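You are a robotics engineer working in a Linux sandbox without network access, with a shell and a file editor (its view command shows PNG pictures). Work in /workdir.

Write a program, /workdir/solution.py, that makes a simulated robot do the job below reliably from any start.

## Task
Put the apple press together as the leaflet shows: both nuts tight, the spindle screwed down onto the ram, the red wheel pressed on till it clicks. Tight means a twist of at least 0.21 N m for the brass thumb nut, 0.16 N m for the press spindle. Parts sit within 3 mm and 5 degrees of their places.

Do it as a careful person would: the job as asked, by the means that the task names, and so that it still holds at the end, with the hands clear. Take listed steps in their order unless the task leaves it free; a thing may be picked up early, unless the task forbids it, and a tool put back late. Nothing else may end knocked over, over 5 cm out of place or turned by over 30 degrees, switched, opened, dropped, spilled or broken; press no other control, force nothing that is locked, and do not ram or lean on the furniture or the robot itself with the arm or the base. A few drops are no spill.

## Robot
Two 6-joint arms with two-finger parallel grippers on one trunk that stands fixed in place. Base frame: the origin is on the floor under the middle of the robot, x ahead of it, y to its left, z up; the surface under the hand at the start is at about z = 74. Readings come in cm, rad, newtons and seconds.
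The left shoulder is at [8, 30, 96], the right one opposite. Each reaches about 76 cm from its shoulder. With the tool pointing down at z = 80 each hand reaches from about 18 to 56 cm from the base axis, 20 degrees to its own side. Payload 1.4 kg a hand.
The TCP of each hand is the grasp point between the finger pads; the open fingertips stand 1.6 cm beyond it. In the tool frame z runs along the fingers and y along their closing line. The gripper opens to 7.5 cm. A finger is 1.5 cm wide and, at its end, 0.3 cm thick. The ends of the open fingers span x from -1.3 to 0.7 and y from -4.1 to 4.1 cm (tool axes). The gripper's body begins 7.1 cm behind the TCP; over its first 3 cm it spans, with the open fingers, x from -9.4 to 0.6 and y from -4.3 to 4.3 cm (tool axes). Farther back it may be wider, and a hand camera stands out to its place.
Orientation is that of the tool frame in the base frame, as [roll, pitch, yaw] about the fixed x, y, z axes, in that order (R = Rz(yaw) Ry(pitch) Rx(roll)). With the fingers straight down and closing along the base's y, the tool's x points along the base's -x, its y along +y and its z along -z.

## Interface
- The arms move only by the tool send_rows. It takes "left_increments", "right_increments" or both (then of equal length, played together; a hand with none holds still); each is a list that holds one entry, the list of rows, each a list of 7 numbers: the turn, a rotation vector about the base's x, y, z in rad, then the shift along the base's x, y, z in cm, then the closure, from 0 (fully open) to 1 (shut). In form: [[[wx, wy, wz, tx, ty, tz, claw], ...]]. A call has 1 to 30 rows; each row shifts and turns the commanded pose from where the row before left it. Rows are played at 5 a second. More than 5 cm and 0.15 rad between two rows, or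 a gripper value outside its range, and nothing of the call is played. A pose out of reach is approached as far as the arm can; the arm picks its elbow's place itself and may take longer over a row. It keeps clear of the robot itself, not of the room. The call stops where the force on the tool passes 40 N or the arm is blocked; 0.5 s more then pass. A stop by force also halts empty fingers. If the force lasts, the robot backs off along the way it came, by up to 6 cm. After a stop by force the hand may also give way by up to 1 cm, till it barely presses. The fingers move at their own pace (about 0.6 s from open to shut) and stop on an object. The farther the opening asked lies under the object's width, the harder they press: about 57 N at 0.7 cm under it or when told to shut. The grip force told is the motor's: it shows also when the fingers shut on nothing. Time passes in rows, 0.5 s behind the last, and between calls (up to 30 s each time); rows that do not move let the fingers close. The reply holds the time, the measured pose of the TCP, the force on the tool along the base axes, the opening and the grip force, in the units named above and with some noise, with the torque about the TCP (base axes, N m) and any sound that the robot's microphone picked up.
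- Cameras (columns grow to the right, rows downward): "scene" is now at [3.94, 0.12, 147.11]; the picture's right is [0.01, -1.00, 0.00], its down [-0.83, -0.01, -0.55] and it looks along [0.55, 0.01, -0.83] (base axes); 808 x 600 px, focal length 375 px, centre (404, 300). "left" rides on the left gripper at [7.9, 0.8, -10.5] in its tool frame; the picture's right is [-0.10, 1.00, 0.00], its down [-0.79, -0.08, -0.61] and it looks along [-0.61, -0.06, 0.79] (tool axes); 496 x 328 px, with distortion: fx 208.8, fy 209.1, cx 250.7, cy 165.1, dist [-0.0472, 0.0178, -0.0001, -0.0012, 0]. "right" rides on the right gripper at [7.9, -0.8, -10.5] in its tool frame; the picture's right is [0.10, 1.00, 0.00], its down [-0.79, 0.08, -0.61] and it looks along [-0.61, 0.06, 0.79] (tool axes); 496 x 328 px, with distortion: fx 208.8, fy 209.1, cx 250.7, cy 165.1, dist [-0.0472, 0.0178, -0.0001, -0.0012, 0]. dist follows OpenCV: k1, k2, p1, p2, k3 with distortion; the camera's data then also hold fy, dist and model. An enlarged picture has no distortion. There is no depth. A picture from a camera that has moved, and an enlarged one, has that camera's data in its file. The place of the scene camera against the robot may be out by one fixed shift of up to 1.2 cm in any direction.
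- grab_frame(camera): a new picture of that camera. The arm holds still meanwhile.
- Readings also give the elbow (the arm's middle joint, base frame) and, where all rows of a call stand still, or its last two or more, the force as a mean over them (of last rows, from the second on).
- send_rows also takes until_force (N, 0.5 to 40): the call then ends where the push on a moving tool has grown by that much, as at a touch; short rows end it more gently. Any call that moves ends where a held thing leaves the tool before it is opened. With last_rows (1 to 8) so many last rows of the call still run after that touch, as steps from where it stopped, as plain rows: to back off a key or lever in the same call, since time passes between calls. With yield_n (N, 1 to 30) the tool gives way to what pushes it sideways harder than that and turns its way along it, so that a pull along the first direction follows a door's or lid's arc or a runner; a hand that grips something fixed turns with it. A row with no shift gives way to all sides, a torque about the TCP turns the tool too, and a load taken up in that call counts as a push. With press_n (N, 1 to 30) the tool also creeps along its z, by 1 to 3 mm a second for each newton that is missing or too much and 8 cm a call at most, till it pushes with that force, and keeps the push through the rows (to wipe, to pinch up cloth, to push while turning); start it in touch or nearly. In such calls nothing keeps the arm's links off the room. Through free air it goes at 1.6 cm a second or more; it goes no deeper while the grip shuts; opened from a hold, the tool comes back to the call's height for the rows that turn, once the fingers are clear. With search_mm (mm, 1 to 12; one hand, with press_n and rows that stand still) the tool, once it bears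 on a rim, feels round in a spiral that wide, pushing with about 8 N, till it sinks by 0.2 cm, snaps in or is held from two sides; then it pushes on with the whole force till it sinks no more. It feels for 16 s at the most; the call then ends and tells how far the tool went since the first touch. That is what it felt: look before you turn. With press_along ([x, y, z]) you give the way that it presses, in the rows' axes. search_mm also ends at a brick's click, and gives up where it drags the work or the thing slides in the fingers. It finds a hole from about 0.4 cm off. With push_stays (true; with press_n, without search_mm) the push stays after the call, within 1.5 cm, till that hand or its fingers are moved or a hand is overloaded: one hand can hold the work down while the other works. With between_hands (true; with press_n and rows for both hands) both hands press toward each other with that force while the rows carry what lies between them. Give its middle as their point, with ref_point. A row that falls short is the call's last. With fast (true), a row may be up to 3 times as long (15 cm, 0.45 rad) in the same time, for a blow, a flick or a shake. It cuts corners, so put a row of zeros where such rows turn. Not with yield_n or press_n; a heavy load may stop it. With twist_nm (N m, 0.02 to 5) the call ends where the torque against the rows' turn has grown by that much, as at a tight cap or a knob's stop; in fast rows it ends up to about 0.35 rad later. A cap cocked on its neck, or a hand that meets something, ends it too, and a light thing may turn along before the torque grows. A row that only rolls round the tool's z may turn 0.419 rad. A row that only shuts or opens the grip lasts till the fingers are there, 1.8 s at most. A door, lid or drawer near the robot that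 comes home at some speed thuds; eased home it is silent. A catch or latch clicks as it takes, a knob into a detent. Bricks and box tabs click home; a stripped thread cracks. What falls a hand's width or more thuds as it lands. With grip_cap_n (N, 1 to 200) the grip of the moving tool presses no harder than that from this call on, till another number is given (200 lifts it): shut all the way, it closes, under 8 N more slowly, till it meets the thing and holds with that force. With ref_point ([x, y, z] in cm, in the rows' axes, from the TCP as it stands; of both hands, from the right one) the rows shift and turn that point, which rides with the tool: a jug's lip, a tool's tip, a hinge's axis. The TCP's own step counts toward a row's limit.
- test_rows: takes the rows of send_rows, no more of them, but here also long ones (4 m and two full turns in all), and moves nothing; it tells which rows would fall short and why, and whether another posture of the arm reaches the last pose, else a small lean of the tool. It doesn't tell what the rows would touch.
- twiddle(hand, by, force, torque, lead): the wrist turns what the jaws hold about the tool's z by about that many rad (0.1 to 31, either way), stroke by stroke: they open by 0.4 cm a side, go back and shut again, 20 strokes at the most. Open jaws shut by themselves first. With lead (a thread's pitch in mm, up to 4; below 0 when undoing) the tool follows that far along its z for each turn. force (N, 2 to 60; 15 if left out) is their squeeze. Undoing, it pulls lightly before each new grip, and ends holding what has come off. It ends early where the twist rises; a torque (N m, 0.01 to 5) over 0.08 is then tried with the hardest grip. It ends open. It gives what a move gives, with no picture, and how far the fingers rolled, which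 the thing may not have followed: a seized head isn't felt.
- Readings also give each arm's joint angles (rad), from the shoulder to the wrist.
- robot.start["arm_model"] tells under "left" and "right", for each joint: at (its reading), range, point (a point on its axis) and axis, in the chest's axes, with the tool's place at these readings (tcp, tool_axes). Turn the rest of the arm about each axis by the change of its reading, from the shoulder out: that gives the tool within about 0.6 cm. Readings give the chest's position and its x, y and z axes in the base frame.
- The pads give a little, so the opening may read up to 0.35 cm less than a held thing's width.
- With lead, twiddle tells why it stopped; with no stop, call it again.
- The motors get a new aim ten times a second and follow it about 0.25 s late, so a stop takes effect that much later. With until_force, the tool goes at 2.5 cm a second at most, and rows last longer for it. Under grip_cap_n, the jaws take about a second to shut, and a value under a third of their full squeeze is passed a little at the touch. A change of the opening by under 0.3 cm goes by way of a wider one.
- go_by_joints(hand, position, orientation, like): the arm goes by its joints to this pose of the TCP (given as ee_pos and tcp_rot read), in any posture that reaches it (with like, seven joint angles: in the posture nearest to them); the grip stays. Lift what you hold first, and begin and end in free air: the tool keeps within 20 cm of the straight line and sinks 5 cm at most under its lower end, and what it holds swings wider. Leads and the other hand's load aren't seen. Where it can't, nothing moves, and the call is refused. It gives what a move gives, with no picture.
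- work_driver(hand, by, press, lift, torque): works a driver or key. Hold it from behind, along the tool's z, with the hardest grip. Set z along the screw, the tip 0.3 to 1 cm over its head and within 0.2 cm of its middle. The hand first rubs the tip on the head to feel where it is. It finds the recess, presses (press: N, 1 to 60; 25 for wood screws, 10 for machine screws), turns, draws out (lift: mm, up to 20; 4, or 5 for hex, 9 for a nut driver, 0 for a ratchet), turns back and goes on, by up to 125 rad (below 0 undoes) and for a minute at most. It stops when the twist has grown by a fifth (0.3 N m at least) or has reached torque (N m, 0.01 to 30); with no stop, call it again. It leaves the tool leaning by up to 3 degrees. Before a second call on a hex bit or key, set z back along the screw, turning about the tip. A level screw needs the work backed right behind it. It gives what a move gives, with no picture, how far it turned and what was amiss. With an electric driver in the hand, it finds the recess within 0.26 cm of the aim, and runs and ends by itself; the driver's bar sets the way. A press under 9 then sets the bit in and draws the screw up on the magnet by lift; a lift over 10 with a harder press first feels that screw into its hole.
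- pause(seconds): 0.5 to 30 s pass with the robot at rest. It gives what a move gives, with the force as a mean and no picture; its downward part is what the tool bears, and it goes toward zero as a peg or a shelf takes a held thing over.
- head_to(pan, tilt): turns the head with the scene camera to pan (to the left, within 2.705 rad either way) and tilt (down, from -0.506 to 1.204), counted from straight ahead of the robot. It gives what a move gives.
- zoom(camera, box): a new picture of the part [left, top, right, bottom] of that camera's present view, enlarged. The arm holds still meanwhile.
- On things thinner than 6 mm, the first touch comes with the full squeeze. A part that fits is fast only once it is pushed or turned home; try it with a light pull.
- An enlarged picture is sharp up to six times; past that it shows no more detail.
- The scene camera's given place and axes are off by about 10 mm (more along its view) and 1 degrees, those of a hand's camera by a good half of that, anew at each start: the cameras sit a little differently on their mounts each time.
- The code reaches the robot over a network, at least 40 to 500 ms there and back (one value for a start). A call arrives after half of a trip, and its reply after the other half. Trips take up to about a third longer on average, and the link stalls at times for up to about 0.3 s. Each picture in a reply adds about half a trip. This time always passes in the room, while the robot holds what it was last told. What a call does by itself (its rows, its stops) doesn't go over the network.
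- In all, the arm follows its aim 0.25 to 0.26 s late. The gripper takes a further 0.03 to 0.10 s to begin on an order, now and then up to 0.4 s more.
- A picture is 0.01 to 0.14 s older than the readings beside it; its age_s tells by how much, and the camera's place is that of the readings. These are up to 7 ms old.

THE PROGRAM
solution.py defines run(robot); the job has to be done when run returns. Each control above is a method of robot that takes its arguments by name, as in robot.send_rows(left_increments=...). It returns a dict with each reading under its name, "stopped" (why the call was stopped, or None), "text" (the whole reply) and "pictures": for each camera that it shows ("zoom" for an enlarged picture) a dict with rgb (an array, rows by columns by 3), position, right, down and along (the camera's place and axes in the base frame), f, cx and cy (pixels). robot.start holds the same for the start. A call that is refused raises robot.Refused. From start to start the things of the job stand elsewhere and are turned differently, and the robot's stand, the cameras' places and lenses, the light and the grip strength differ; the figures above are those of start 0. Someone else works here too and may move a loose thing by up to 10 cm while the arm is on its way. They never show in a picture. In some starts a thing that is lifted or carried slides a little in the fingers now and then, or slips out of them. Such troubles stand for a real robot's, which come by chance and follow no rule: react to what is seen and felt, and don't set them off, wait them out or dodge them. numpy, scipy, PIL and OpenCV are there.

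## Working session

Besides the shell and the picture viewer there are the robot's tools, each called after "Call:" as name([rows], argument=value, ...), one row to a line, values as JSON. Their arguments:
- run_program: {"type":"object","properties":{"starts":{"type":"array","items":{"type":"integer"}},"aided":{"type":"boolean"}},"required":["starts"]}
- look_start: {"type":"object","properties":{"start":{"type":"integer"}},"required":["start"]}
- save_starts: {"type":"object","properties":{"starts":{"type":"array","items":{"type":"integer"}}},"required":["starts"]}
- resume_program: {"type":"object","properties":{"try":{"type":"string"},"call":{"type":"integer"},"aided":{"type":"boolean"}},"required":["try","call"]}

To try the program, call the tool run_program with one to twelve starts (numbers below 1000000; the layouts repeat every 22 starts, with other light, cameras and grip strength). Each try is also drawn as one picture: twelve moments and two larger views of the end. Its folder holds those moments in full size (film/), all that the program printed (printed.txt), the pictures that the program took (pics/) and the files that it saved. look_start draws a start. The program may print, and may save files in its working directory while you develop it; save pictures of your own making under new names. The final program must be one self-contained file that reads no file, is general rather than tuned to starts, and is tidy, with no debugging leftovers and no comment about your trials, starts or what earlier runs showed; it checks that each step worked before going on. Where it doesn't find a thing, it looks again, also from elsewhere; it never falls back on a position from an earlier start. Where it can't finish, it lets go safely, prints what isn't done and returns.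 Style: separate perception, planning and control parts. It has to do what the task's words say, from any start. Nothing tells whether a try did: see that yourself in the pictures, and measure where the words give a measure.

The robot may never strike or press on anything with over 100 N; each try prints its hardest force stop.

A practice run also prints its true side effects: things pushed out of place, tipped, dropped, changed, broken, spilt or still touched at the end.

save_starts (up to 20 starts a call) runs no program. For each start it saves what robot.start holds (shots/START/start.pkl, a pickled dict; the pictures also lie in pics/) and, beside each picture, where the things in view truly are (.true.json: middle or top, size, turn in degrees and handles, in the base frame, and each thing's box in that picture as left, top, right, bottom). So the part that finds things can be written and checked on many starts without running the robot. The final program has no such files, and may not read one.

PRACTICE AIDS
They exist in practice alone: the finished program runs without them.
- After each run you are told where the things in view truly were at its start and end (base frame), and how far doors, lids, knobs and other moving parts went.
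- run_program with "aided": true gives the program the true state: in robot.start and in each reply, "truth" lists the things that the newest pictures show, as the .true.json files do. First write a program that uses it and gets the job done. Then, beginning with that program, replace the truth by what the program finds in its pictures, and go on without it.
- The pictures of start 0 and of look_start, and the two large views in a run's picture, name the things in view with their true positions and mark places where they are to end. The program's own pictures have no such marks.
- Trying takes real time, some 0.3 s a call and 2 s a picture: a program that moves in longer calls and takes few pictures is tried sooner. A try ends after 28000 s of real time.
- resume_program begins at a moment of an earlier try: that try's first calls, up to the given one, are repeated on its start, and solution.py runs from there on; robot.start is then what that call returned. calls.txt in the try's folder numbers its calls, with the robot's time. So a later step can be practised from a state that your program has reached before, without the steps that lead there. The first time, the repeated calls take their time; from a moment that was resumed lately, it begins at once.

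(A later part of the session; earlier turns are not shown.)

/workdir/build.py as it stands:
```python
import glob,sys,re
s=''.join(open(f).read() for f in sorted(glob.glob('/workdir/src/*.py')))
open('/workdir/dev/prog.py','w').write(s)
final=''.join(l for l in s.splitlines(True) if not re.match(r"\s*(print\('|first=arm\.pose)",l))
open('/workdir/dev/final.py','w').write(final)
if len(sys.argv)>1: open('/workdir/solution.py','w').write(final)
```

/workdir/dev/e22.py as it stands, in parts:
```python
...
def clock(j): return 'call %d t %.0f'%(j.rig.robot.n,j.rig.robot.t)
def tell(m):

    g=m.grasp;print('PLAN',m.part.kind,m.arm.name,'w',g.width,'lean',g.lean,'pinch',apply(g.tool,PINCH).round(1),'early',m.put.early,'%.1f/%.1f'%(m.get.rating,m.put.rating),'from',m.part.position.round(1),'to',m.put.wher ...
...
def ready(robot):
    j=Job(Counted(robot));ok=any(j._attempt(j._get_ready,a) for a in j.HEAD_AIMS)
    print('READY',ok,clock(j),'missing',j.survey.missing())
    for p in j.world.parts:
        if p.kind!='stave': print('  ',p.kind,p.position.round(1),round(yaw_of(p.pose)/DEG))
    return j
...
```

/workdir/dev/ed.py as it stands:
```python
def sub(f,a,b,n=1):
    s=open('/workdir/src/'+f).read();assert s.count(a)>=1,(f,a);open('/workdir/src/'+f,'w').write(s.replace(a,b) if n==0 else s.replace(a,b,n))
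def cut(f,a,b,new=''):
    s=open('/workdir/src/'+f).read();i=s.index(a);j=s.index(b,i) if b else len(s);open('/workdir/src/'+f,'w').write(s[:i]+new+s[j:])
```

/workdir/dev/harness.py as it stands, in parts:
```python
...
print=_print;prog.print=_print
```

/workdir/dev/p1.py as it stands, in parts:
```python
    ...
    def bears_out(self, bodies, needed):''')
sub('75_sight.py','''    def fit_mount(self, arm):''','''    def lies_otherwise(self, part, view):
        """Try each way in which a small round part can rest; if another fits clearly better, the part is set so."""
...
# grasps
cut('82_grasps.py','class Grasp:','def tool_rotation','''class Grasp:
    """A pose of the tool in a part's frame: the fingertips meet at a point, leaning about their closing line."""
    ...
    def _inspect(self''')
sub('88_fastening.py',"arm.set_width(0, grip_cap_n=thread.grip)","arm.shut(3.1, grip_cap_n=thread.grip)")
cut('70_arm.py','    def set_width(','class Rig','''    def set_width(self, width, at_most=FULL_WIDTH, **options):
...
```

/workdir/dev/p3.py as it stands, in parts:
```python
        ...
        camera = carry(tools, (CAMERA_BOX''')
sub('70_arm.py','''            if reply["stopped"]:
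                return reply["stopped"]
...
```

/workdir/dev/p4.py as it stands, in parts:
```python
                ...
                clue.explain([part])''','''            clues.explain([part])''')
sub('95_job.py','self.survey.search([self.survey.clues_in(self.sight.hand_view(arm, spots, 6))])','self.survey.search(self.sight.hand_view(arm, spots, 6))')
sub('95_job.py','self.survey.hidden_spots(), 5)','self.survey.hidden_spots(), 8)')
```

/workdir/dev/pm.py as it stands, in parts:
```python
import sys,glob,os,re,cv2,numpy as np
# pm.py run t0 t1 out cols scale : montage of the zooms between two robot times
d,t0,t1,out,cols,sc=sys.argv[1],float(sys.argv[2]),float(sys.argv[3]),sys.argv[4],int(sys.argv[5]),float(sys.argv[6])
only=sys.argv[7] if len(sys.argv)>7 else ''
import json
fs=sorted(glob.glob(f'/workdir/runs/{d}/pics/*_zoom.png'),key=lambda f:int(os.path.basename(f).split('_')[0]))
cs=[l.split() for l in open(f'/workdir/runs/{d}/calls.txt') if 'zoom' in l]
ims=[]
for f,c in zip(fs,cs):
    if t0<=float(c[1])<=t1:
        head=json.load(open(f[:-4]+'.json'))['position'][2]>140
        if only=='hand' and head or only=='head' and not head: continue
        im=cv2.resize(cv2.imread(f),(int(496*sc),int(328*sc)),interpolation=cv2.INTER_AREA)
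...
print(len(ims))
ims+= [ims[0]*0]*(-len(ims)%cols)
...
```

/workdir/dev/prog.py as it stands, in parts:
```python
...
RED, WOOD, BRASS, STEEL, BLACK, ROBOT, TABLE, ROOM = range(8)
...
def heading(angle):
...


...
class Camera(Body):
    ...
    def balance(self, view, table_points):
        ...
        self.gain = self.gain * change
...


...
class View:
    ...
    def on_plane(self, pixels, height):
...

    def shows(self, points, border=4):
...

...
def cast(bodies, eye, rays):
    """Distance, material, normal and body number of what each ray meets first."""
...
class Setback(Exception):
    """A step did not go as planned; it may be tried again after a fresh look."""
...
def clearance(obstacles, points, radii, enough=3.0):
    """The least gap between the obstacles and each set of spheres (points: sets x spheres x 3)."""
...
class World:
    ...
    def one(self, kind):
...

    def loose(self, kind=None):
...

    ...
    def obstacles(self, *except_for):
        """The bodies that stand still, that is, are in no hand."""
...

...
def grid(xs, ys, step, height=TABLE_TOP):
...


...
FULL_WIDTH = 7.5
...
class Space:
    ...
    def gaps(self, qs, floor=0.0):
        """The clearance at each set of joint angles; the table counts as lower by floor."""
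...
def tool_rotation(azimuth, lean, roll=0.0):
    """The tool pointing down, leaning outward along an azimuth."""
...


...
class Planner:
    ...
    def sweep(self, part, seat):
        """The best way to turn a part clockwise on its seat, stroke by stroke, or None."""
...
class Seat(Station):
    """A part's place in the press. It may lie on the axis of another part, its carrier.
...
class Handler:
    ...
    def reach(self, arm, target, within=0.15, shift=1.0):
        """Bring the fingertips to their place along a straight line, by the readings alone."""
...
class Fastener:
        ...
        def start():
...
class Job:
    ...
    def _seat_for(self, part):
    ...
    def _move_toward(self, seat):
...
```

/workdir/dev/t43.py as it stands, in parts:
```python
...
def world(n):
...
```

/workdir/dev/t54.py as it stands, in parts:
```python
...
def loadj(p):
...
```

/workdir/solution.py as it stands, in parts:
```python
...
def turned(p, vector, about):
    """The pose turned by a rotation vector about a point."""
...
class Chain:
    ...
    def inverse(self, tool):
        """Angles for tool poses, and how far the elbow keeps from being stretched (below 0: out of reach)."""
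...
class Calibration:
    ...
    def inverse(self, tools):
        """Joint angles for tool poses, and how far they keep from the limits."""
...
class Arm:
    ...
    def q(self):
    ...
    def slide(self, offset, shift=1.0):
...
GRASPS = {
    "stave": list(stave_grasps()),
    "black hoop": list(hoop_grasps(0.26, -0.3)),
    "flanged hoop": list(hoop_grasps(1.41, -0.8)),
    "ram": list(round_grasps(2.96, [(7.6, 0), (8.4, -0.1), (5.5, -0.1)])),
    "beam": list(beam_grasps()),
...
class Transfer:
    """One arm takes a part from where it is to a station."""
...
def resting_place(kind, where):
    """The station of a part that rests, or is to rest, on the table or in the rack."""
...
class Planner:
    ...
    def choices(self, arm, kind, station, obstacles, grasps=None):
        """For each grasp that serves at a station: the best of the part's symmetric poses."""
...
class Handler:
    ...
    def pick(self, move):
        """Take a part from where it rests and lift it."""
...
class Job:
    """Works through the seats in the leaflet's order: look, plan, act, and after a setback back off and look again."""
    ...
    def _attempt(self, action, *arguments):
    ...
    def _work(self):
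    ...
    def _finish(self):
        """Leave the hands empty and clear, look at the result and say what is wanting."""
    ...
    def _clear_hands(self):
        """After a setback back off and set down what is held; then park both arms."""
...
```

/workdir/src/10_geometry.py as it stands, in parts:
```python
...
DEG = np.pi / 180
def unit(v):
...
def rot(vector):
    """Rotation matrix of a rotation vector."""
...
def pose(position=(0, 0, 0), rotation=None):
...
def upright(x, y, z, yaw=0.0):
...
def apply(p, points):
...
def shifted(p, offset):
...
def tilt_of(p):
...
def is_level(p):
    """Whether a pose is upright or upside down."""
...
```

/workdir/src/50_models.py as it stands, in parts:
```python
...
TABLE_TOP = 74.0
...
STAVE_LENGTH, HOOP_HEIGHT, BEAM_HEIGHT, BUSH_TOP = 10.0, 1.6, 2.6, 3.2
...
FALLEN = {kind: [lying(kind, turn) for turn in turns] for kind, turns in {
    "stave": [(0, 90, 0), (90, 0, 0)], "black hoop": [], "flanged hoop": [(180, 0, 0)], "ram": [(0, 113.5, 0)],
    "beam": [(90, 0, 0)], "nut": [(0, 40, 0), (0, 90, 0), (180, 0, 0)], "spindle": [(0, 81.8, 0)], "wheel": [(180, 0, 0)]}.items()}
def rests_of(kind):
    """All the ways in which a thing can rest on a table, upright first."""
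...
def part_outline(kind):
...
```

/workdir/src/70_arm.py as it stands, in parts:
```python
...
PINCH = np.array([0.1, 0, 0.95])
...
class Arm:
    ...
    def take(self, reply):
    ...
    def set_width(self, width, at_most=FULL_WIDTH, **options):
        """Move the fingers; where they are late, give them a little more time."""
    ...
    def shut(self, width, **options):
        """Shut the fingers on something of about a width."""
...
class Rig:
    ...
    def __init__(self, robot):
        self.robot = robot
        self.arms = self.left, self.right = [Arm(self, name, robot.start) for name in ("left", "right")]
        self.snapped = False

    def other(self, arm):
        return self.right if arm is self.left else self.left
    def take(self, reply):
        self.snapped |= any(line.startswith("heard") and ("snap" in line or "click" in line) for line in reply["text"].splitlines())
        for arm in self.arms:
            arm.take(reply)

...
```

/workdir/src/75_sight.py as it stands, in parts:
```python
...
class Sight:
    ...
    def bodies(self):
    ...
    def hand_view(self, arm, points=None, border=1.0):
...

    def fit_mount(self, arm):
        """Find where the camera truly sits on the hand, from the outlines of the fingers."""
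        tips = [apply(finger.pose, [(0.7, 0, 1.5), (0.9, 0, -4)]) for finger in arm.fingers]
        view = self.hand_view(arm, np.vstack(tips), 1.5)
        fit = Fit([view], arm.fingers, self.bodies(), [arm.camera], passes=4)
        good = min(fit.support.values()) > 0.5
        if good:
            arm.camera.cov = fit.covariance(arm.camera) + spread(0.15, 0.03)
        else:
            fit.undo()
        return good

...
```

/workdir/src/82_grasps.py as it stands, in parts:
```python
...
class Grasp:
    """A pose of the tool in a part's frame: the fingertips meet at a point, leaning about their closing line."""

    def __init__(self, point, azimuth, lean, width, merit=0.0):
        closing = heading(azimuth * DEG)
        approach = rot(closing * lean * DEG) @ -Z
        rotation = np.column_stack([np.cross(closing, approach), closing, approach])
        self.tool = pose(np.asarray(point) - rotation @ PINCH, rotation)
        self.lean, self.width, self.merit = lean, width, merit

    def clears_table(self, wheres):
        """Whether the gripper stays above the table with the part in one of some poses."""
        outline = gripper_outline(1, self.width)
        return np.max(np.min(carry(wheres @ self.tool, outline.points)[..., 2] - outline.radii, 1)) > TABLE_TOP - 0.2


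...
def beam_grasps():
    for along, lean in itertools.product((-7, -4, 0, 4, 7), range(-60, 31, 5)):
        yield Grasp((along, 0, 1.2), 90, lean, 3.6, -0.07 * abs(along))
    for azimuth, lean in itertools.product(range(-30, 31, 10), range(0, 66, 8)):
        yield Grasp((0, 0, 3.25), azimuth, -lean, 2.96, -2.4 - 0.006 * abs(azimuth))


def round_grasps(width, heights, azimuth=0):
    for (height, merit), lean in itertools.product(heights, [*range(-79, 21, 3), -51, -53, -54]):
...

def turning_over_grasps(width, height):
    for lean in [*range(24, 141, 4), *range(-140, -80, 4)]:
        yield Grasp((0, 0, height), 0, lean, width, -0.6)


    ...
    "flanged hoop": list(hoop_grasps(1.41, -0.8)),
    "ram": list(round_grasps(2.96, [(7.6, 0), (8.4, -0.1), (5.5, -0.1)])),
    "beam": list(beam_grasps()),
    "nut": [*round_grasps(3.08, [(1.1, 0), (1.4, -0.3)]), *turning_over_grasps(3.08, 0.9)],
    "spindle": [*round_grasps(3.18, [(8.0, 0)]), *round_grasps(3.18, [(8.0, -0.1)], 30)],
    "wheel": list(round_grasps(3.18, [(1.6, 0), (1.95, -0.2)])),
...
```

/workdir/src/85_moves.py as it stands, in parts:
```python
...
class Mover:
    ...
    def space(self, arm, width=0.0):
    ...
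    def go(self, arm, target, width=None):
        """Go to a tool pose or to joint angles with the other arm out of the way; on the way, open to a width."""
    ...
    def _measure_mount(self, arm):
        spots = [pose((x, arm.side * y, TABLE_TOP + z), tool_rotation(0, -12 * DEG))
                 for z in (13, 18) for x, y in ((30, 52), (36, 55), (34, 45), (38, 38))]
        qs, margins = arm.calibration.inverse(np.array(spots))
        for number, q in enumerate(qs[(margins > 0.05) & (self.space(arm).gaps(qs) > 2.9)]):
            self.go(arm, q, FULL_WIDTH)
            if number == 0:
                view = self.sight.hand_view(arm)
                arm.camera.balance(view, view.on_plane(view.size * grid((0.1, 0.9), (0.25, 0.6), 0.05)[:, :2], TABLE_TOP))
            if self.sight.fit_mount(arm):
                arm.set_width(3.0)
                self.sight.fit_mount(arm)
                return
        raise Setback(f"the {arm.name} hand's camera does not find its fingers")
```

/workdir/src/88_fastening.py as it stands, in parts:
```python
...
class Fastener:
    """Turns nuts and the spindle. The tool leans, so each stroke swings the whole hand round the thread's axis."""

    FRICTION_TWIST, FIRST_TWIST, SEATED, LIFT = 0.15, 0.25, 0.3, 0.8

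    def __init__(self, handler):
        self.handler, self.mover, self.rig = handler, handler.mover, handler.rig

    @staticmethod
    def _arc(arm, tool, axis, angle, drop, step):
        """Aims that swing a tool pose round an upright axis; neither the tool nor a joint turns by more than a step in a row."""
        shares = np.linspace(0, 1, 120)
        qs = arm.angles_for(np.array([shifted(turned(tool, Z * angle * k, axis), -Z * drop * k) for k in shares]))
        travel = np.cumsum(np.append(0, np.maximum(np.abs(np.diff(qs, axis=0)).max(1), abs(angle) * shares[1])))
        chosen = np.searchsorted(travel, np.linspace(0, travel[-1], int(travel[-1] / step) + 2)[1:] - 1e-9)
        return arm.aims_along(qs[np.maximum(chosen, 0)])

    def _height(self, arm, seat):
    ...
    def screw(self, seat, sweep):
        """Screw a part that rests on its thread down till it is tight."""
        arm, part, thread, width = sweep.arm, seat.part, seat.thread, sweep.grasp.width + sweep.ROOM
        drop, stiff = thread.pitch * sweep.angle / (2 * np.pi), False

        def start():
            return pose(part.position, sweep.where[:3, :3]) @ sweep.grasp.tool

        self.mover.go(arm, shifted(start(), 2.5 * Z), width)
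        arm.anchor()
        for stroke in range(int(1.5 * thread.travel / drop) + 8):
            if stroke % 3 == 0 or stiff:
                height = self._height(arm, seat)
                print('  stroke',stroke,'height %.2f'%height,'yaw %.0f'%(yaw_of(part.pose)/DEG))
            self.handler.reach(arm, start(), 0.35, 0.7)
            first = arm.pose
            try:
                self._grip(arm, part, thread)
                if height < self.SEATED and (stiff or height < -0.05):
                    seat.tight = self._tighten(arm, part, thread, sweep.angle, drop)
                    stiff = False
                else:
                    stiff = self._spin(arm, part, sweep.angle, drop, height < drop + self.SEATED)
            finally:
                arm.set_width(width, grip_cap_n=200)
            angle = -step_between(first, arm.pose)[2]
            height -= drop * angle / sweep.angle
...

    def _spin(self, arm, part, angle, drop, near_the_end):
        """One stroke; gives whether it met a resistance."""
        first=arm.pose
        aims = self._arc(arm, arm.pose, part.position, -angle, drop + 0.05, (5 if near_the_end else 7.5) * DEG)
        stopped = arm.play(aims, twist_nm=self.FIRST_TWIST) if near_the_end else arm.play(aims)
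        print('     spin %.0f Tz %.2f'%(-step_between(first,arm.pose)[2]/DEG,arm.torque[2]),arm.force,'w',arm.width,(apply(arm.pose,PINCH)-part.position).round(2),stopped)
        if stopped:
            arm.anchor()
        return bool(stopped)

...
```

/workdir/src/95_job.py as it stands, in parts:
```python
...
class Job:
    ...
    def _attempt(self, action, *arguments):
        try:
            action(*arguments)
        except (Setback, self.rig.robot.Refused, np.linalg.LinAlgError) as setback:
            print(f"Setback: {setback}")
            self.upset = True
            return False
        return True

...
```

```bash
cd /workdir/dev; python3 - <<'E'
from ed import *
sub('85_moves.py','''        spots = [pose((x, arm.side * y, TABLE_TOP + z), tool_rotation(0, -12 * DEG))
                 for z in (13, 18) for x, y in ((30, 52), (36, 55), (34, 45), (38, 38))]''','''        edge = np.percentile(self.world.floor[:, 0], 2)
        spots = [pose((edge + x, arm.side * y, TABLE_TOP + z), tool_rotation(0, -12 * DEG))
                 for z in (13, 18) for x, y in ((5, 50), (9, 53), (8, 44), (11, 38))]''')
sub('85_moves.py','''        for number, q in enumerate(qs[(margins > 0.05) & (self.space(arm).gaps(qs) > 2.9)]):
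            self.go(arm, q, FULL_WIDTH)
            if number == 0:
                view = self.sight.hand_view(arm)
                arm.camera.balance(view, view.on_plane(view.size * grid((0.1, 0.9), (0.25, 0.6), 0.05)[:, :2], TABLE_TOP))
            if self.sight.fit_mount(arm):''','''        for q in qs[(margins > 0.05) & (self.space(arm).gaps(qs) > 2.9)]:
            self.go(arm, q, FULL_WIDTH)
            if self.sight.balance(arm) and self.sight.fit_mount(arm):''')
sub('75_sight.py','''    def fit_mount(self, arm):''','''    def balance(self, arm):
        """Set a hand camera's gains from the bare table in its view; gives whether it sees enough of that."""
        view, eye = self.hand_view(arm), arm.camera.position
        points = self.world.floor[view.shows(self.world.floor, 30)]
        points = points[cast(self.bodies(), eye, unit(points - eye))[1] == TABLE]
        enough = len(points) > 60
        if enough:
            arm.camera.balance(view, points)
        print('   balance',arm.name,len(points),arm.camera.gain)
        return enough

    def fit_mount(self, arm):''')
E
cd ..; python3 build.py; grep -n "on_plane" src/*.py; cd dev; cat > t91.py <<'E'
# coverage of recovery plans for fallen parts
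from t54 import *
import sys
Seat.drop,Seat.tolerance=0.0,0.4
def solve(j,part,seat,maxn=4,verbose=False):
    W=j.world;chain=[]
    for n in range(maxn):
        j.planner.failed=[]
        try: m=j._move_toward(seat)
        except Setback: return False,chain
        chain.append('%s%s:%s lean %d r%.1f>%s'%('' if m.part is part else m.part.kind,m.arm.name[0],m.grasp.width,m.grasp.lean,m.rating,'seat' if isinstance(m.station,Seat) else str(m.put.where[:2,3].round())+'t%d'%(tilt_of(m.put.where)/DEG)))
        if isinstance(m.station,Seat): return True,chain
        m.part.local=m.put.where
    return False,chain
def trial(path,kind,spots,rests=None,seed=0):
    rng=np.random.default_rng(seed);ok=0;n=0
    for (dx,dy,yaw) in spots:
        j=loadj(path);W=j.world;part=W.loose(kind)[0];seat=j._seat_for(part);P=W.one('press').position
        rr=rests or FALLEN[kind];rest=rr[rng.integers(len(rr))]
        part.local=upright(P[0]+dx,P[1]+dy,TABLE_TOP,yaw*DEG)@rest
        if clearance(W.obstacles(part),apply(part.pose,part_outline(kind).points)[None],part_outline(kind).radii*0.6)[0]<0: continue
        part.askew=not is_level(rest);t=time.time()
        good,chain=solve(j,part,seat);ok+=good;n+=1
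        print(kind,(dx,dy,yaw),'OK' if good else 'FAIL',chain,'%.0fs'%(time.time()-t),flush=True)
    print('coverage',ok,n)
if __name__=='__main__':
    Setback.__init__=Exception.__init__
    rng=np.random.default_rng(int(sys.argv[3]))
    spots=[(-15,-6,200),(-15,-6,20)]+[(round(rng.uniform(-20,8)),round(rng.uniform(-32,12)),int(rng.uniform(0,360))) for _ in range(int(sys.argv[4]))]
    trial(sys.argv[1],sys.argv[2],spots)
E
(timeout 280 python3 t91.py 063_start29/s22.pkl spindle 0 22 > /tmp/c1.txt 2>&1 &); timeout 280 python3 t91.py 063_start29/s22.pkl spindle 1 22 > /tmp/c2.txt 2>&1; cat /tmp/c1.txt /tmp/c2.txt
```

```text
src/40_edges.py:73:    def on_plane(self, pixels, height):
spindle (-15, -6, 200) OK ['l:3.18 lean -58 r-0.6>seat'] 0s
spindle (-15, -6, 20) FAIL [] 1s
spindle (-2, -20, 14) FAIL [] 1s
spindle (-20, 4, 328) OK ['l:3.18 lean -79 r-1.5>seat'] 0s
spindle (4, -31, 262) OK ['r:3.18 lean -54 r-0.5>seat'] 0s
spindle (-15, 6, 194) OK ['l:3.18 lean -58 r-0.7>seat'] 0s
spindle (-12, -13, 10) FAIL [] 1s
spindle (-17, -2, 232) OK ['l:3.18 lean -49 r-0.5>seat'] 0s
spindle (-3, -15, 358) FAIL [] 1s
spindle (-10, -7, 115) FAIL [] 1s
spindle (-3, -17, 140) OK ['r:3.18 lean -53 r-1.1>seat'] 0s
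spindle (5, -22, 224) FAIL [] 1s
spindle (-18, 5, 283) OK ['l:3.18 lean -79 r-0.7>seat'] 0s
spindle (-15, -6, 200) OK ['l:3.18 lean -58 r-0.6>seat'] 0s
spindle (-15, -6, 20) FAIL [] 1s
spindle (7, -18, 152) FAIL [] 1s
spindle (3, -14, 197) FAIL [] 1s
spindle (-19, 1, 193) OK ['l:3.18 lean -79 r-0.8>seat'] 0s
spindle (-11, 3, 109) OK ['r:3.18 lean -79 r-1.5>seat'] 0s
spindle (-7, -26, 145) FAIL [] 1s
spindle (-14, -20, 270) OK ['r:3.18 lean -73 r-0.6>seat'] 0s
spindle (-12, -11, 353) FAIL [] 1s
spindle (-12, -25, 349) OK ['r:3.18 lean -79 r-0.6>seat'] 0s
spindle (-19, -9, 165) OK ['r:3.18 lean -70 r-0.9>seat'] 0s
spindle (-18, -4, 306) OK ['r:3.18 lean -67 r-0.5>seat'] 0s
spindle (-3, -21, 302) OK ['r:3.18 lean -64 r-0.5>seat'] 0s
spindle (-16, 4, 245) OK ['l:3.18 lean -49 r-0.4>seat'] 0s
spindle (2, -24, 288) OK ['r:3.18 lean -79 r-0.5>seat'] 0s
spindle (-15, -28, 307) OK ['r:3.18 lean -79 r-1.5>seat'] 0s
spindle (-12, -32, 232) OK ['r:3.18 lean -49 r-0.6>seat'] 0s
coverage 12 17
```

```bash
cd /workdir; grep -h "SETBACK" runs/056_*/log.txt runs/063_*/log.txt | cut -c1-150 | sort | uniq -c; echo; grep -l "slipp" runs/*/log.txt runs/*/printed.txt 2>/dev/null | while read f; do echo $f $(grep -h "slipp" $f | grep -o "the [a-z ]* slipp[a-z]*" | sort | uniq -c | tr '\n' ';'); done; cd dev; python3 - <<'E'
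from ed import *
sub('40_edges.py','''    def on_plane(self, pixels, height):
        eye, rays = self.camera.position, self.rays(pixels)
        return eye + rays * ((height - eye[2]) / np.minimum(rays[..., 2], -1e-3))[..., None]

''','')
sub('82_grasps.py','''def turning_over_grasps(width, height):
    for lean in [*range(24, 141, 4), *range(-140, -80, 4)]:
        yield Grasp((0, 0, height), 0, lean, width, -0.6)
''','''def fallen_grasps(width, height, merit, azimuths=(0,)):
    """Grasps from the side or from below, which a part only offers where it has fallen over."""
    for azimuth, lean in itertools.product(azimuths, [*range(24, 141, 4), *range(-140, -80, 4)]):
        yield Grasp((0, 0, height), azimuth, lean, width, merit)
''')
sub('82_grasps.py','*turning_over_grasps(3.08, 0.9)','*fallen_grasps(3.08, 0.9, -0.6)')
sub('82_grasps.py','''*round_grasps(3.18, [(8.0, -0.1)], 30)],''','''*round_grasps(3.18, [(8.0, -0.1)], 30),
                *fallen_grasps(3.18, 8.0, -0.6, (0, 30)), *fallen_grasps(1.36, 5.6, -1.2, (0, 30))],''')
E
grep -n "\.rays(" ../src/*.py; cd ..; python3 build.py; cd dev;(timeout 280 python3 t91.py 063_start29/s22.pkl spindle 0 22 > /tmp/c1.txt 2>&1 &); timeout 280 python3 t91.py 063_start29/s22.pkl spindle 1 22 > /tmp/c2.txt 2>&1; sleep 10; cat /tmp/c1.txt /tmp/c2.txt | grep -v "OK \['[lr]:3.18 lean -[0-9]* r[-0-9.]*>seat'\]"
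```

```text
      9 !! SETBACK ('no way to get the beam to its place',) ['_attempt', 'step', '_step', '_move_toward']
      1 !! SETBACK ('the beam slipped out of the fingers',) ['_step', '_clear_hands', 'back_off', 'check']
      1 !! SETBACK ('the ram does not come up',) ['_step', 'co', '_carry_out', 'pick']
      1 !! SETBACK ('the right arm was stopped: stopped in row 22 (right hand): the held thing left the tool; the commanded pose is now the measured one',) ['
      1 !! SETBACK ('the stave does not sit right',) ['step', '_step', 'co', '_carry_out']
      2 !! SETBACK ('the stave is not seen in the hand',) ['place', 'enter', 'hover', 'watch']

runs/048_start13/log.txt 2 the beam slipped;
runs/048_start8/log.txt 4 the nut slipped; 2 the ram slipped;
runs/056_start24/log.txt 2 the beam slipped;
runs/059_start24/log.txt 1 the beam slipped;
runs/039_start0/printed.txt 1 the nut slipped;
runs/059_start24/printed.txt 1 the beam slipped;
runs/066_start34/printed.txt 1 the beam slipped; 1 the spindle slipped;
../src/57_search.py:85:            rays = self.view.rays((np.column_stack([columns.ravel(), rows.ravel()]) + 0.5) * self.STEP - 0.5)
spindle (-15, -6, 20) OK ['r:1.36 lean -92 r-2.4>seat'] 1s
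spindle (-12, -13, 10) OK ['r:1.36 lean -92 r-1.5>seat'] 0s
spindle (-3, -15, 358) OK ['r:1.36 lean -84 r-2.2>seat'] 0s
spindle (5, -22, 224) OK ['r:3.18 lean 48 r-1.3>[ 32. -16.]t0', 'l:3.18 lean -46 r-0.2>seat'] 3s
spindle (-13, 7, 21) OK ['r:1.36 lean -92 r-1.5>seat'] 0s
spindle (-11, -25, 162) OK ['r:3.18 lean 32 r-1.3>[ 32. -16.]t0', 'l:3.18 lean -46 r-0.1>seat'] 3s
spindle (-4, -19, 241) OK ['r:3.18 lean 48 r-1.3>[ 32. -16.]t0', 'l:3.18 lean -46 r-0.2>seat'] 3s
coverage 18 18
spindle (-15, -6, 20) OK ['r:1.36 lean -92 r-2.4>seat'] 1s
spindle (7, -18, 152) OK ['r:1.36 lean 64 r-2.2>[ 32. -16.]t0', 'l:3.18 lean -46 r-0.2>seat'] 3s
spindle (3, -14, 197) FAIL [] 2s
spindle (-7, -26, 145) OK ['r:3.18 lean 32 r-1.3>[ 32. -16.]t0', 'l:3.18 lean -46 r-0.1>seat'] 3s
spindle (-12, -11, 353) OK ['r:1.36 lean -92 r-1.5>seat'] 0s
coverage 16 17
```

```bash
cd /workdir; grep -h "PLAN spindle" runs/056_*/log.txt runs/063_*/log.txt | cut -c1-170; python3 - <<'E'
for d,a,b in (('066_start37',None,None),('066_start34',1478,1560)):
    L=[l.split() for l in open(f'/workdir/runs/{d}/calls.txt')]
    s=''.join({'zoom':'z','send_rows':'S','go_by_joints':'G'}.get(l[3],'h') for l in L)
    import re
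    print(d,[(m.start()+1,L[m.start()][1]) for m in re.finditer('zzzzzz',s)])
    if a: print(';'.join(f'{l[0]} {l[1]} {c}' for l,c in zip(L,s) if a<float(l[1])<b))
E
```

```text
PLAN spindle right w 3.18 lean -37 pinch [0. 0. 8.] early 1.65 -0.0/-0.0 from [ 41.2 -14.7  74. ] to [53.3 -9.4 89.9] seat
PLAN spindle right w 3.18 lean -28 pinch [0. 0. 8.] early 1.65 -0.0/-0.0 from [ 46.9 -34.1  74. ] to [ 47.3 -10.3  89.9] seat
PLAN spindle right w 3.18 lean -70 pinch [0. 0. 8.] early 0.0 -0.8/-0.0 from [ 55.8 -16.   74.6] to [ 56. -44.  74.] table
PLAN spindle right w 3.18 lean -43 pinch [0. 0. 8.] early 1.65 -0.0/-0.0 from [ 56.2 -44.1  74. ] to [51.8 -4.9 89.9] seat
PLAN spindle right w 3.18 lean -46 pinch [0. 0. 8.] early 1.65 -0.0/-0.0 from [ 51.3 -49.1  74. ] to [53.   0.8 89.9] seat
PLAN spindle right w 3.18 lean -55 pinch [0. 0. 8.] early 1.65 -0.0/-0.0 from [ 39.5 -29.   74. ] to [52.5  4.1 89.9] seat
PLAN spindle right w 3.18 lean -43 pinch [0. 0. 8.] early 1.65 -0.0/-0.0 from [ 43.3 -24.8  74. ] to [51.8 -4.7 89.9] seat
PLAN spindle left w 3.18 lean -49 pinch [0. 0. 8.] early 1.65 -0.0/-0.0 from [ 33.1 -11.3  74. ] to [55.8  4.3 89.9] seat
066_start37 [(3, '4.6'), (463, '790.4'), (499, '843.0'), (530, '885.3'), (580, '972.4'), (619, '1040.0'), (638, '1066.8'), (680, '1132.8'), (726, '1198.2'), (872, '1620.8'), (902, '1687.3'), (947, '1759.3'), (1097, '2169.7'), (1132, '2221.3'), (1269, '2516.9'), (1307, '2569.8')]
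066_start34 [(3, '4.6'), (418, '749.5'), (464, '822.7'), (505, '889.8'), (533, '931.2'), (557, '975.5'), (592, '1023.8'), (630, '1075.3'), (777, '1480.2'), (798, '1511.0'), (820, '1544.7'), (851, '1587.7'), (872, '1618.5'), (908, '1661.8'), (951, '1726.7'), (1115, '2171.0'), (1131, '2192.6'), (1139, '2198.5'), (1147, '2202.5'), (1155, '2206.6'), (1163, '2210.6'), (1171, '2214.7'), (1179, '2218.8'), (1187, '2222.8'), (1195, '2226.8'), (1203, '2230.9'), (1211, '2234.9')]
775 1478.2 S;776 1480.1 S;777 1480.2 z;778 1480.5 z;779 1480.7 z;780 1481.0 z;781 1481.2 z;782 1481.4 z;783 1488.7 S;784 1491.0 S;785 1491.8 G;786 1492.7 S;787 1492.8 z;788 1493.0 z;789 1494.9 S;790 1496.4 S;791 1497.8 S;792 1498.9 S;793 1499.7 G;794 1500.6 G;795 1502.3 S;796 1509.0 S;797 1510.8 S;798 1511.0 z;799 1511.2 z;800 1511.5 z;801 1511.7 z;802 1511.9 z;803 1512.1 z;804 1519.3 S;805 1521.5 S;806 1522.4 G;807 1523.3 S;808 1523.4 z;809 1523.7 z;810 1525.5 S;811 1528.4 S;812 1529.8 S;813 1531.3 S;814 1532.4 S;815 1533.2 G;816 1534.1 G;817 1535.8 S;818 1542.6 S;819 1544.5 S;820 1544.7 z;821 1544.9 z;822 1545.1 z;823 1545.3 z;824 1545.6 z;825 1545.8 z;826 1553.1 S;827 1555.4 S;828 1556.3 G;829 1557.1 S;830 1557.3 z;831 1557.5 z;832 1559.4 S
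```

```bash
cd /workdir; python3 dev/pm.py 066_start37 886 1135 /tmp/a.png 8 0.4;  sed -n 580,640p runs/066_start37/calls.txt | sed 's/ s / /; s/send_rows/S/; s/zoom/z/; s/go_by_joints/G/' | tr '\n' ';'
```

```text
65
580 972.4 z;581 972.7 z;582 972.9 z;583 973.1 z;584 973.4 z;585 973.6 z;586 981.2 S;587 982.1 G;588 982.2 z;589 982.5 z;590 985.6 S;591 988.5 S;592 990.4 S;593 993.2 S;594 996.1 S;595 999.0 S;596 1000.0 S;597 1001.9 S;598 1007.5 S;599 1007.6 z;600 1007.8 z;601 1009.3 S;602 1010.2 S;603 1013.1 S;604 1015.9 S;605 1018.9 S;606 1019.1 z;607 1019.3 z;608 1022.6 S;609 1022.8 z;610 1023.0 z;611 1025.7 S;612 1028.8 S;613 1029.6 S;614 1030.7 S;615 1032.4 S;616 1032.6 z;617 1032.8 z;618 1039.8 S;619 1040.0 z;620 1040.2 z;621 1040.4 z;622 1040.6 z;623 1040.9 z;624 1041.1 z;625 1049.8 S;626 1050.7 G;627 1050.9 z;628 1051.1 z;629 1052.7 S;630 1052.9 z;631 1053.1 z;632 1055.5 S;633 1056.4 G;634 1058.0 S;635 1058.9 G;636 1065.7 S;637 1066.6 S;638 1066.8 z;639 1067.0 z;640 1067.2 z;
```

View /tmp/a.png

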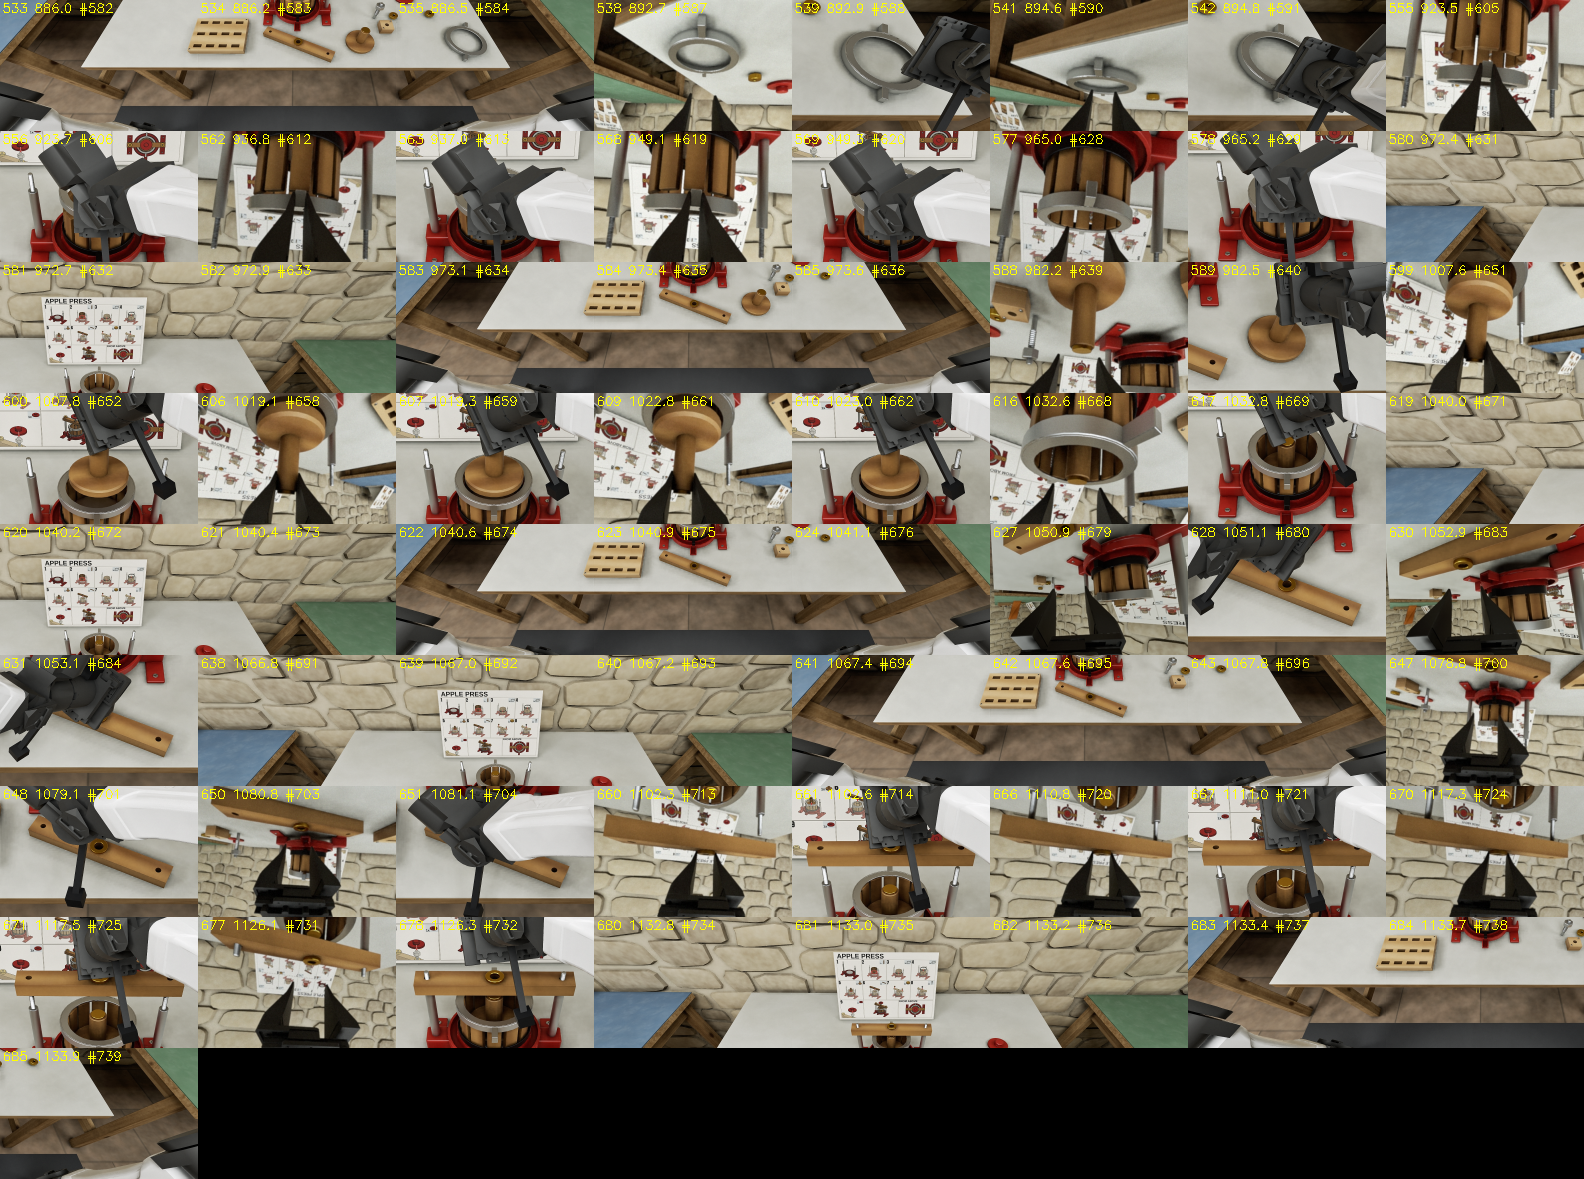

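```bash
cd /workdir/dev; python3 - <<'E'
from ed import *
sub('88_fastening.py','''        drop, stiff = thread.pitch * sweep.angle / (2 * np.pi), False

        def start():
            return pose(part.position, sweep.where[:3, :3]) @ sweep.grasp.tool
''','''        drop, stiff, raised = thread.pitch * sweep.angle / (2 * np.pi), False, 0.0

        def start():
            return pose(part.position + raised * Z, sweep.where[:3, :3]) @ sweep.grasp.tool
''')
sub('88_fastening.py','''            self.handler.reach(arm, start(), 0.35, 0.7)
            first = arm.pose
            try:
                self._grip(arm, part, thread)
                if height''','''            raised += self._grip(arm, seat, start(), width)
            first = arm.pose
            try:
                if height''')
cut('88_fastening.py','''    @staticmethod
    def _grip(''','''    def _spin(''','''    def _grip(self, arm, seat, tool, width):
        """Shut the fingers on a part: higher where they catch on what lies under it, lower where they miss it.

        Gives by how much the hand had to be raised.
        """
        raised = 0.0
        for _ in range(4):
            self.handler.reach(arm, shifted(tool, raised * Z), 0.35, 0.7)
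            arm.shut(3.1, grip_cap_n=seat.thread.grip)
            print('     grip',arm.width,raised,apply(arm.pose,PINCH)-seat.part.position)
            if 2.4 < arm.width < 3.4:
                return raised
            raised += self.REGRIP if arm.width > 3 else -self.REGRIP
            arm.set_width(width, grip_cap_n=200)
        raise Setback(f"the fingers did not close on the {seat.kind} on its thread")

''')
sub('88_fastening.py','FRICTION_TWIST, FIRST_TWIST, SEATED, LIFT = 0.15, 0.25, 0.3, 0.8','FRICTION_TWIST, FIRST_TWIST, SEATED, LIFT, REGRIP = 0.15, 0.25, 0.3, 0.8, 0.25')
sub('70_arm.py','''        self.snapped = False

    def other''','''        self.snapped, self.time = False, 0.0

    def other''')
sub('70_arm.py','''        for arm in self.arms:
            arm.take(reply)''','''        self.time = reply["time_s"]
        for arm in self.arms:
            arm.take(reply)''')
sub('95_job.py','print(f"Setback: {setback}")','print(f"Setback at {self.rig.time:.0f} s: {setback}")')
E
cd ..; python3 build.py; grep -n "time_s" dev/harness.py | head -3; cd dev; cat > t92.py <<'E'
from t91 import *
Setback.__init__=Exception.__init__
for path,kind,n in eval(sys.argv[1]):
    rng=np.random.default_rng(3)
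    spots=[(round(rng.uniform(-20,8)),round(rng.uniform(-32,15)),int(rng.uniform(0,360))) for _ in range(n)]
    for rest in rests_of(kind):
        if kind in('wheel','flanged hoop') and rest[2,2]<0 or kind=='ram' and rest[2,2]>.9: continue
        print('---',kind,round(tilt_of(rest)/DEG));trial('063_start29/'+path+'.pkl',kind,spots,[rest])
E
(timeout 200 python3 t92.py "[('s17','beam',30),('s15','ram',24)]" > /tmp/c1.txt 2>&1 &); timeout 200 python3 t92.py "[('s24','wheel',20),('s14','flanged hoop',24),('s13','black hoop',20),('s18','nut',10)]" > /tmp/c2.txt 2>&1; sleep 5; cat /tmp/c1.txt /tmp/c2.txt | grep -v " OK "
```

```text
13:            s.n+=1;r=f(**kw);s.t=r.get('time_s',s.t);return r
--- beam 0
coverage 8 8
--- beam 90
beam (-18, -21, 288) FAIL [] 1s
beam (-4, -28, 155) FAIL [] 2s
beam (2, -31, 254) FAIL [] 2s
beam (-10, -28, 237) FAIL [] 2s
beam (-16, 1, 105) FAIL [] 1s
beam (-10, -28, 69) FAIL [] 2s
coverage 3 9
--- ram 113
ram (-17, -14, 186) FAIL [] 24s
--- wheel 0
coverage 12 12
--- flanged hoop 0
coverage 6 6
--- black hoop 0
coverage 1 1
--- nut 0
coverage 9 9
--- nut 40
nut (-8, -4, 265) FAIL [] 30s
coverage 8 9
--- nut 90
nut (-8, -4, 265) FAIL [] 18s
coverage 8 9
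--- nut 180
```

```bash
cd /workdir/dev; grep -h "ram" /tmp/c1.txt | head; python3 - <<'E'
from ed import *
sub('82_grasps.py','''    """A pose of the tool in a part's frame: the fingertips meet at a point, leaning about their closing line."""

    def __init__(self, point, azimuth, lean, width, merit=0.0):
        closing = heading(azimuth * DEG)
        approach = rot(closing * lean * DEG) @ -Z
        rotation = np.column_stack([np.cross(closing, approach), closing, approach])
''','''    """A pose of the tool in a part's frame: the fingertips meet at a point, leaning about their closing line.

    For a part that lies on its side, the whole hand is rolled about the part's x.
    """

    def __init__(self, point, azimuth, lean, width, merit=0.0, roll=0):
        closing = heading(azimuth * DEG)
        approach = rot(closing * lean * DEG) @ -Z
        rotation = rot(X * roll * DEG) @ np.column_stack([np.cross(closing, approach), closing, approach])
''')
sub('82_grasps.py','''        yield Grasp((0, 0, 3.25), azimuth, -lean, 2.96, -2.4 - 0.006 * abs(azimuth))
''','''        yield Grasp((0, 0, 3.25), azimuth, -lean, 2.96, -2.4 - 0.006 * abs(azimuth))
    for along, lean, roll in itertools.product((-6, -3, 3, 6), range(-60, 31, 10), (-90, 90)):
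        yield Grasp((along, -0.7 * np.sign(roll), BEAM_HEIGHT / 2), 90, lean, BEAM_HEIGHT, -2.6 - 0.07 * abs(along), roll)
''')
sub('82_grasps.py','''    "ram": list(round_grasps(2.96, [(7.6, 0), (8.4, -0.1), (5.5, -0.1)])),''','''    "ram": [*round_grasps(2.96, [(7.6, 0), (8.4, -0.1), (5.5, -0.1)]), *fallen_grasps(2.96, 6.0, -0.6)],''')
E
cd ..; python3 build.py; cd dev; (timeout 150 python3 t92.py "[('s17','beam',40)]" > /tmp/c1.txt 2>&1 &); timeout 150 python3 t92.py "[('s15','ram',24)]" > /tmp/c2.txt 2>&1;  cat /tmp/c1.txt /tmp/c2.txt
```

```text
--- ram 113
ram (-4, -28, 155) OK ['r:2.96 lean -79 r-3.3>[ 39. -58.]t113', 'r:2.96 lean -70 r-0.9>seat'] 64s
ram (-7, -24, 264) OK ['r:2.96 lean -79 r-2.6>[ 39. -58.]t113', 'r:2.96 lean -70 r-0.9>seat'] 53s
ram (-17, -14, 186) FAIL [] 24s
ram (7, -19, 233) OK ['r:2.96 lean -79 r-2.8>[ 39. -58.]t113', 'r:2.96 lean -70 r-0.9>seat'] 33s
--- beam 0
beam (-18, -21, 288) OK ['l:3.6 lean -50 r-0.6>seat'] 1s
beam (-4, -28, 155) OK ['l:3.6 lean -50 r-0.9>seat'] 1s
beam (-1, -18, 0) OK ['l:3.6 lean -50 r-0.9>seat'] 1s
beam (2, -31, 254) OK ['r:3.6 lean 0 r-1.7>[ 48. -20.]t0', 'l:3.6 lean -50 r-0.6>seat'] 4s
beam (-12, 3, 259) OK ['r:3.6 lean -50 r-1.1>seat'] 1s
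beam (-16, 1, 105) OK ['r:3.6 lean -50 r-1.2>seat'] 1s
beam (-15, 3, 270) OK ['r:3.6 lean -50 r-1.2>seat'] 1s
beam (-12, -9, 305) OK ['l:3.6 lean -50 r-0.8>seat'] 1s
beam (-4, -23, 178) OK ['r:3.6 lean -50 r-1.0>seat'] 0s
beam (-9, -14, 327) OK ['l:3.6 lean -50 r-0.7>seat'] 1s
beam (-9, -16, 125) OK ['l:3.6 lean -50 r-0.6>seat'] 1s
coverage 11 11
--- beam 90
beam (-18, -21, 288) OK ['r:2.6 lean 10 r-3.2>seat'] 2s
beam (-4, -28, 155) OK ['r:2.6 lean -20 r-3.5>seat'] 4s
beam (-1, -18, 0) OK ['r:2.96 lean -64 r-2.8>seat'] 4s
beam (2, -31, 254) OK ['r:2.6 lean 10 r-3.3>seat'] 4s
beam (-10, -28, 237) OK ['r:2.6 lean 0 r-3.5>seat'] 4s
beam (-16, 1, 105) OK ['r:2.6 lean 0 r-3.2>seat'] 2s
beam (-15, 3, 270) OK ['r:2.6 lean -20 r-3.5>seat'] 3s
beam (-10, -28, 69) OK ['r:2.6 lean 10 r-3.2>seat'] 4s
beam (-12, -9, 305) OK ['l:2.96 lean -64 r-2.8>seat'] 3s
beam (-4, -23, 178) OK ['r:2.6 lean -20 r-3.5>seat'] 4s
beam (-9, -14, 327) OK ['r:2.6 lean 0 r-3.4>seat'] 2s
beam (-9, -16, 125) OK ['r:2.6 lean 0 r-3.3>seat'] 2s
beam (-7, -28, 196) OK ['r:2.96 lean -64 r-2.7>seat'] 5s
coverage 13 13
--- ram 113
ram (-4, -28, 155) OK ['r:2.96 lean 92 r-2.5>[ 39. -52.]t113', 'r:2.96 lean -70 r-0.9>seat'] 47s
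ram (-7, -24, 264) OK ['r:2.96 lean 60 r-1.7>[ 56. -24.]t0', 'r:2.96 lean -37 r-0.2>seat'] 14s
ram (-17, -14, 186) OK ['l:2.96 lean 112 r-2.4>[62. 33.]t113', 'l:2.96 lean -70 r-1.0>seat'] 16s
ram (7, -19, 233) OK ['r:2.96 lean 60 r-1.7>[ 56. -24.]t0', 'r:2.96 lean -37 r-0.2>seat'] 9s
ram (-1, -18, 0) OK ['r:2.96 lean -120 r-2.3>[ 38. -51.]t113', 'r:2.96 lean -70 r-0.9>seat'] 11s
ram (7, -18, 113) OK ['r:2.96 lean 120 r-2.4>[ 39. -52.]t113', 'r:2.96 lean -70 r-0.9>seat'] 25s
ram (2, -31, 254) OK ['r:2.96 lean 64 r-2.2>[ 56. -24.]t0', 'r:2.96 lean -37 r-0.2>seat'] 10s
```

```bash
cd /workdir/dev; cat > e35.py <<'E'
from e22 import *
def topple(j,kind,angle,rise):
    part=j.world.one(kind);src=resting_place(kind,part.pose);best=None
    for arm in j.rig.arms:
        gs=[g for g in GRASPS[kind] if -35<=g.lean<=0 and g.merit>-0.5]
        for g,c in j.planner.choices(arm,kind,src,j.world.obstacles(part),gs).items():
            m=Transfer(arm,part,g,src,c,src,c)
            if best is None or m.rating>best.rating: best=m
    tell(best);arm=best.arm;j.handler.pick(best)
    axes=[s*part.pose[:3,0] for s in (1,-1)] if kind=='beam' else [heading(a*DEG) for a in range(0,360,30)]
    pin=apply(arm.pose,PINCH);opts=[]
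    for ax in axes:
        T=shifted(turned(arm.pose,ax*angle*DEG,pin),rise*Z);q,mg=arm.calibration.inverse(T)
        gap=j.mover.space(arm).gaps(q[None])[0]
        opts.append((min(mg,0.2)*5+min(gap,2)+0.01*np.random.rand(),T,mg,gap))
    _,T,mg,gap=max(opts,key=lambda o:o[0]);print('topple',kind,mg,gap)
    j.mover.go(arm,T);arm.held=None;j.world.parts.remove(part);arm.set_width(7.5);arm.slide(6*Z)
    j.upset=True;j._clear_hands()
def run(robot):
    j=ready(robot)
    j.seats=[s for s in j.seats if s.kind in('ram','beam','spindle')]
    j.at_hand=set(j.world.parts);j.clearings=99
    def scr(seat): seat.tight=True
    Job._screw=lambda self,seat:scr(seat)
    try:
        for kind,a,r in (('spindle',35,-2.5),('beam',65,4),('ram',55,0)):
            j._attempt(topple,j,kind,a,r)
        j.upset=True;j._work();j._finish()
    except Exception: print(traceback.format_exc())
    print('END',clock(j));pickle.dump(j,open('end.pkl','wb'))
E
cp ../solution.py /workdir/dev/final_066.py; printf "import sys; sys.path.insert(0,'/workdir/dev')\nfrom e35 import run\n" > ../solution.py; cat ../sm.sh
```

```text
#!/bin/bash
# summary of a run: steps compressed
for d in runs/$(printf %03d $1)_start${2:-*}; do echo "=== $d"; python3 - $d <<'PY'
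import sys,re
L=open(sys.argv[1]+'/log.txt').read().splitlines();out=[];fx=0
for l in L:
    m=re.match(r' fix (\d+)',l)
    if m: fx=int(m.group(1))
    if l.startswith('== STEP'): p=l.split();out.append('%s %s t%s f%d'%(p[2],' '.join(p[3:-6]),p[-3],fx))
    elif l.startswith('PLAN') and out: p=l.split();i=p.index('w');out[-1]+=' | %s %s w%s %s %s'%(p[1],p[i-1][0],p[i+1],p[i+3],p[p.index('from')-1])+(' TABLE' if p[-1]=='table' else '')
    elif l.startswith('   before dip') and out: out[-1]+=' .'
    elif l.startswith('  stroke') and out: out[-1]+=' '+l.split()[3]
    elif l.startswith('!!') and out: out[-1]+=' !!f%d '%fx+l[12:].split(',)')[0]+l.split(',')[-1]
    elif l.startswith('   ##') and out: out[-1]+=' #'+l[5:70]
    elif l.startswith('  search') and out: out[-1]+=' S:'+re.sub(r'array|np.float32','',l[9:])[:60]
    elif l.startswith(('READY','END','Not done','The press','Traceback')) or 'Error' in l: out.append(l[:200])
keep=[o for o in out if not re.fullmatch(r'\d+ stave t\S+ f\d+ \| stave \S \S+ \S+ \S+ \.',o)]
print('\n'.join(k[:420] for k in keep))
PY
done
```

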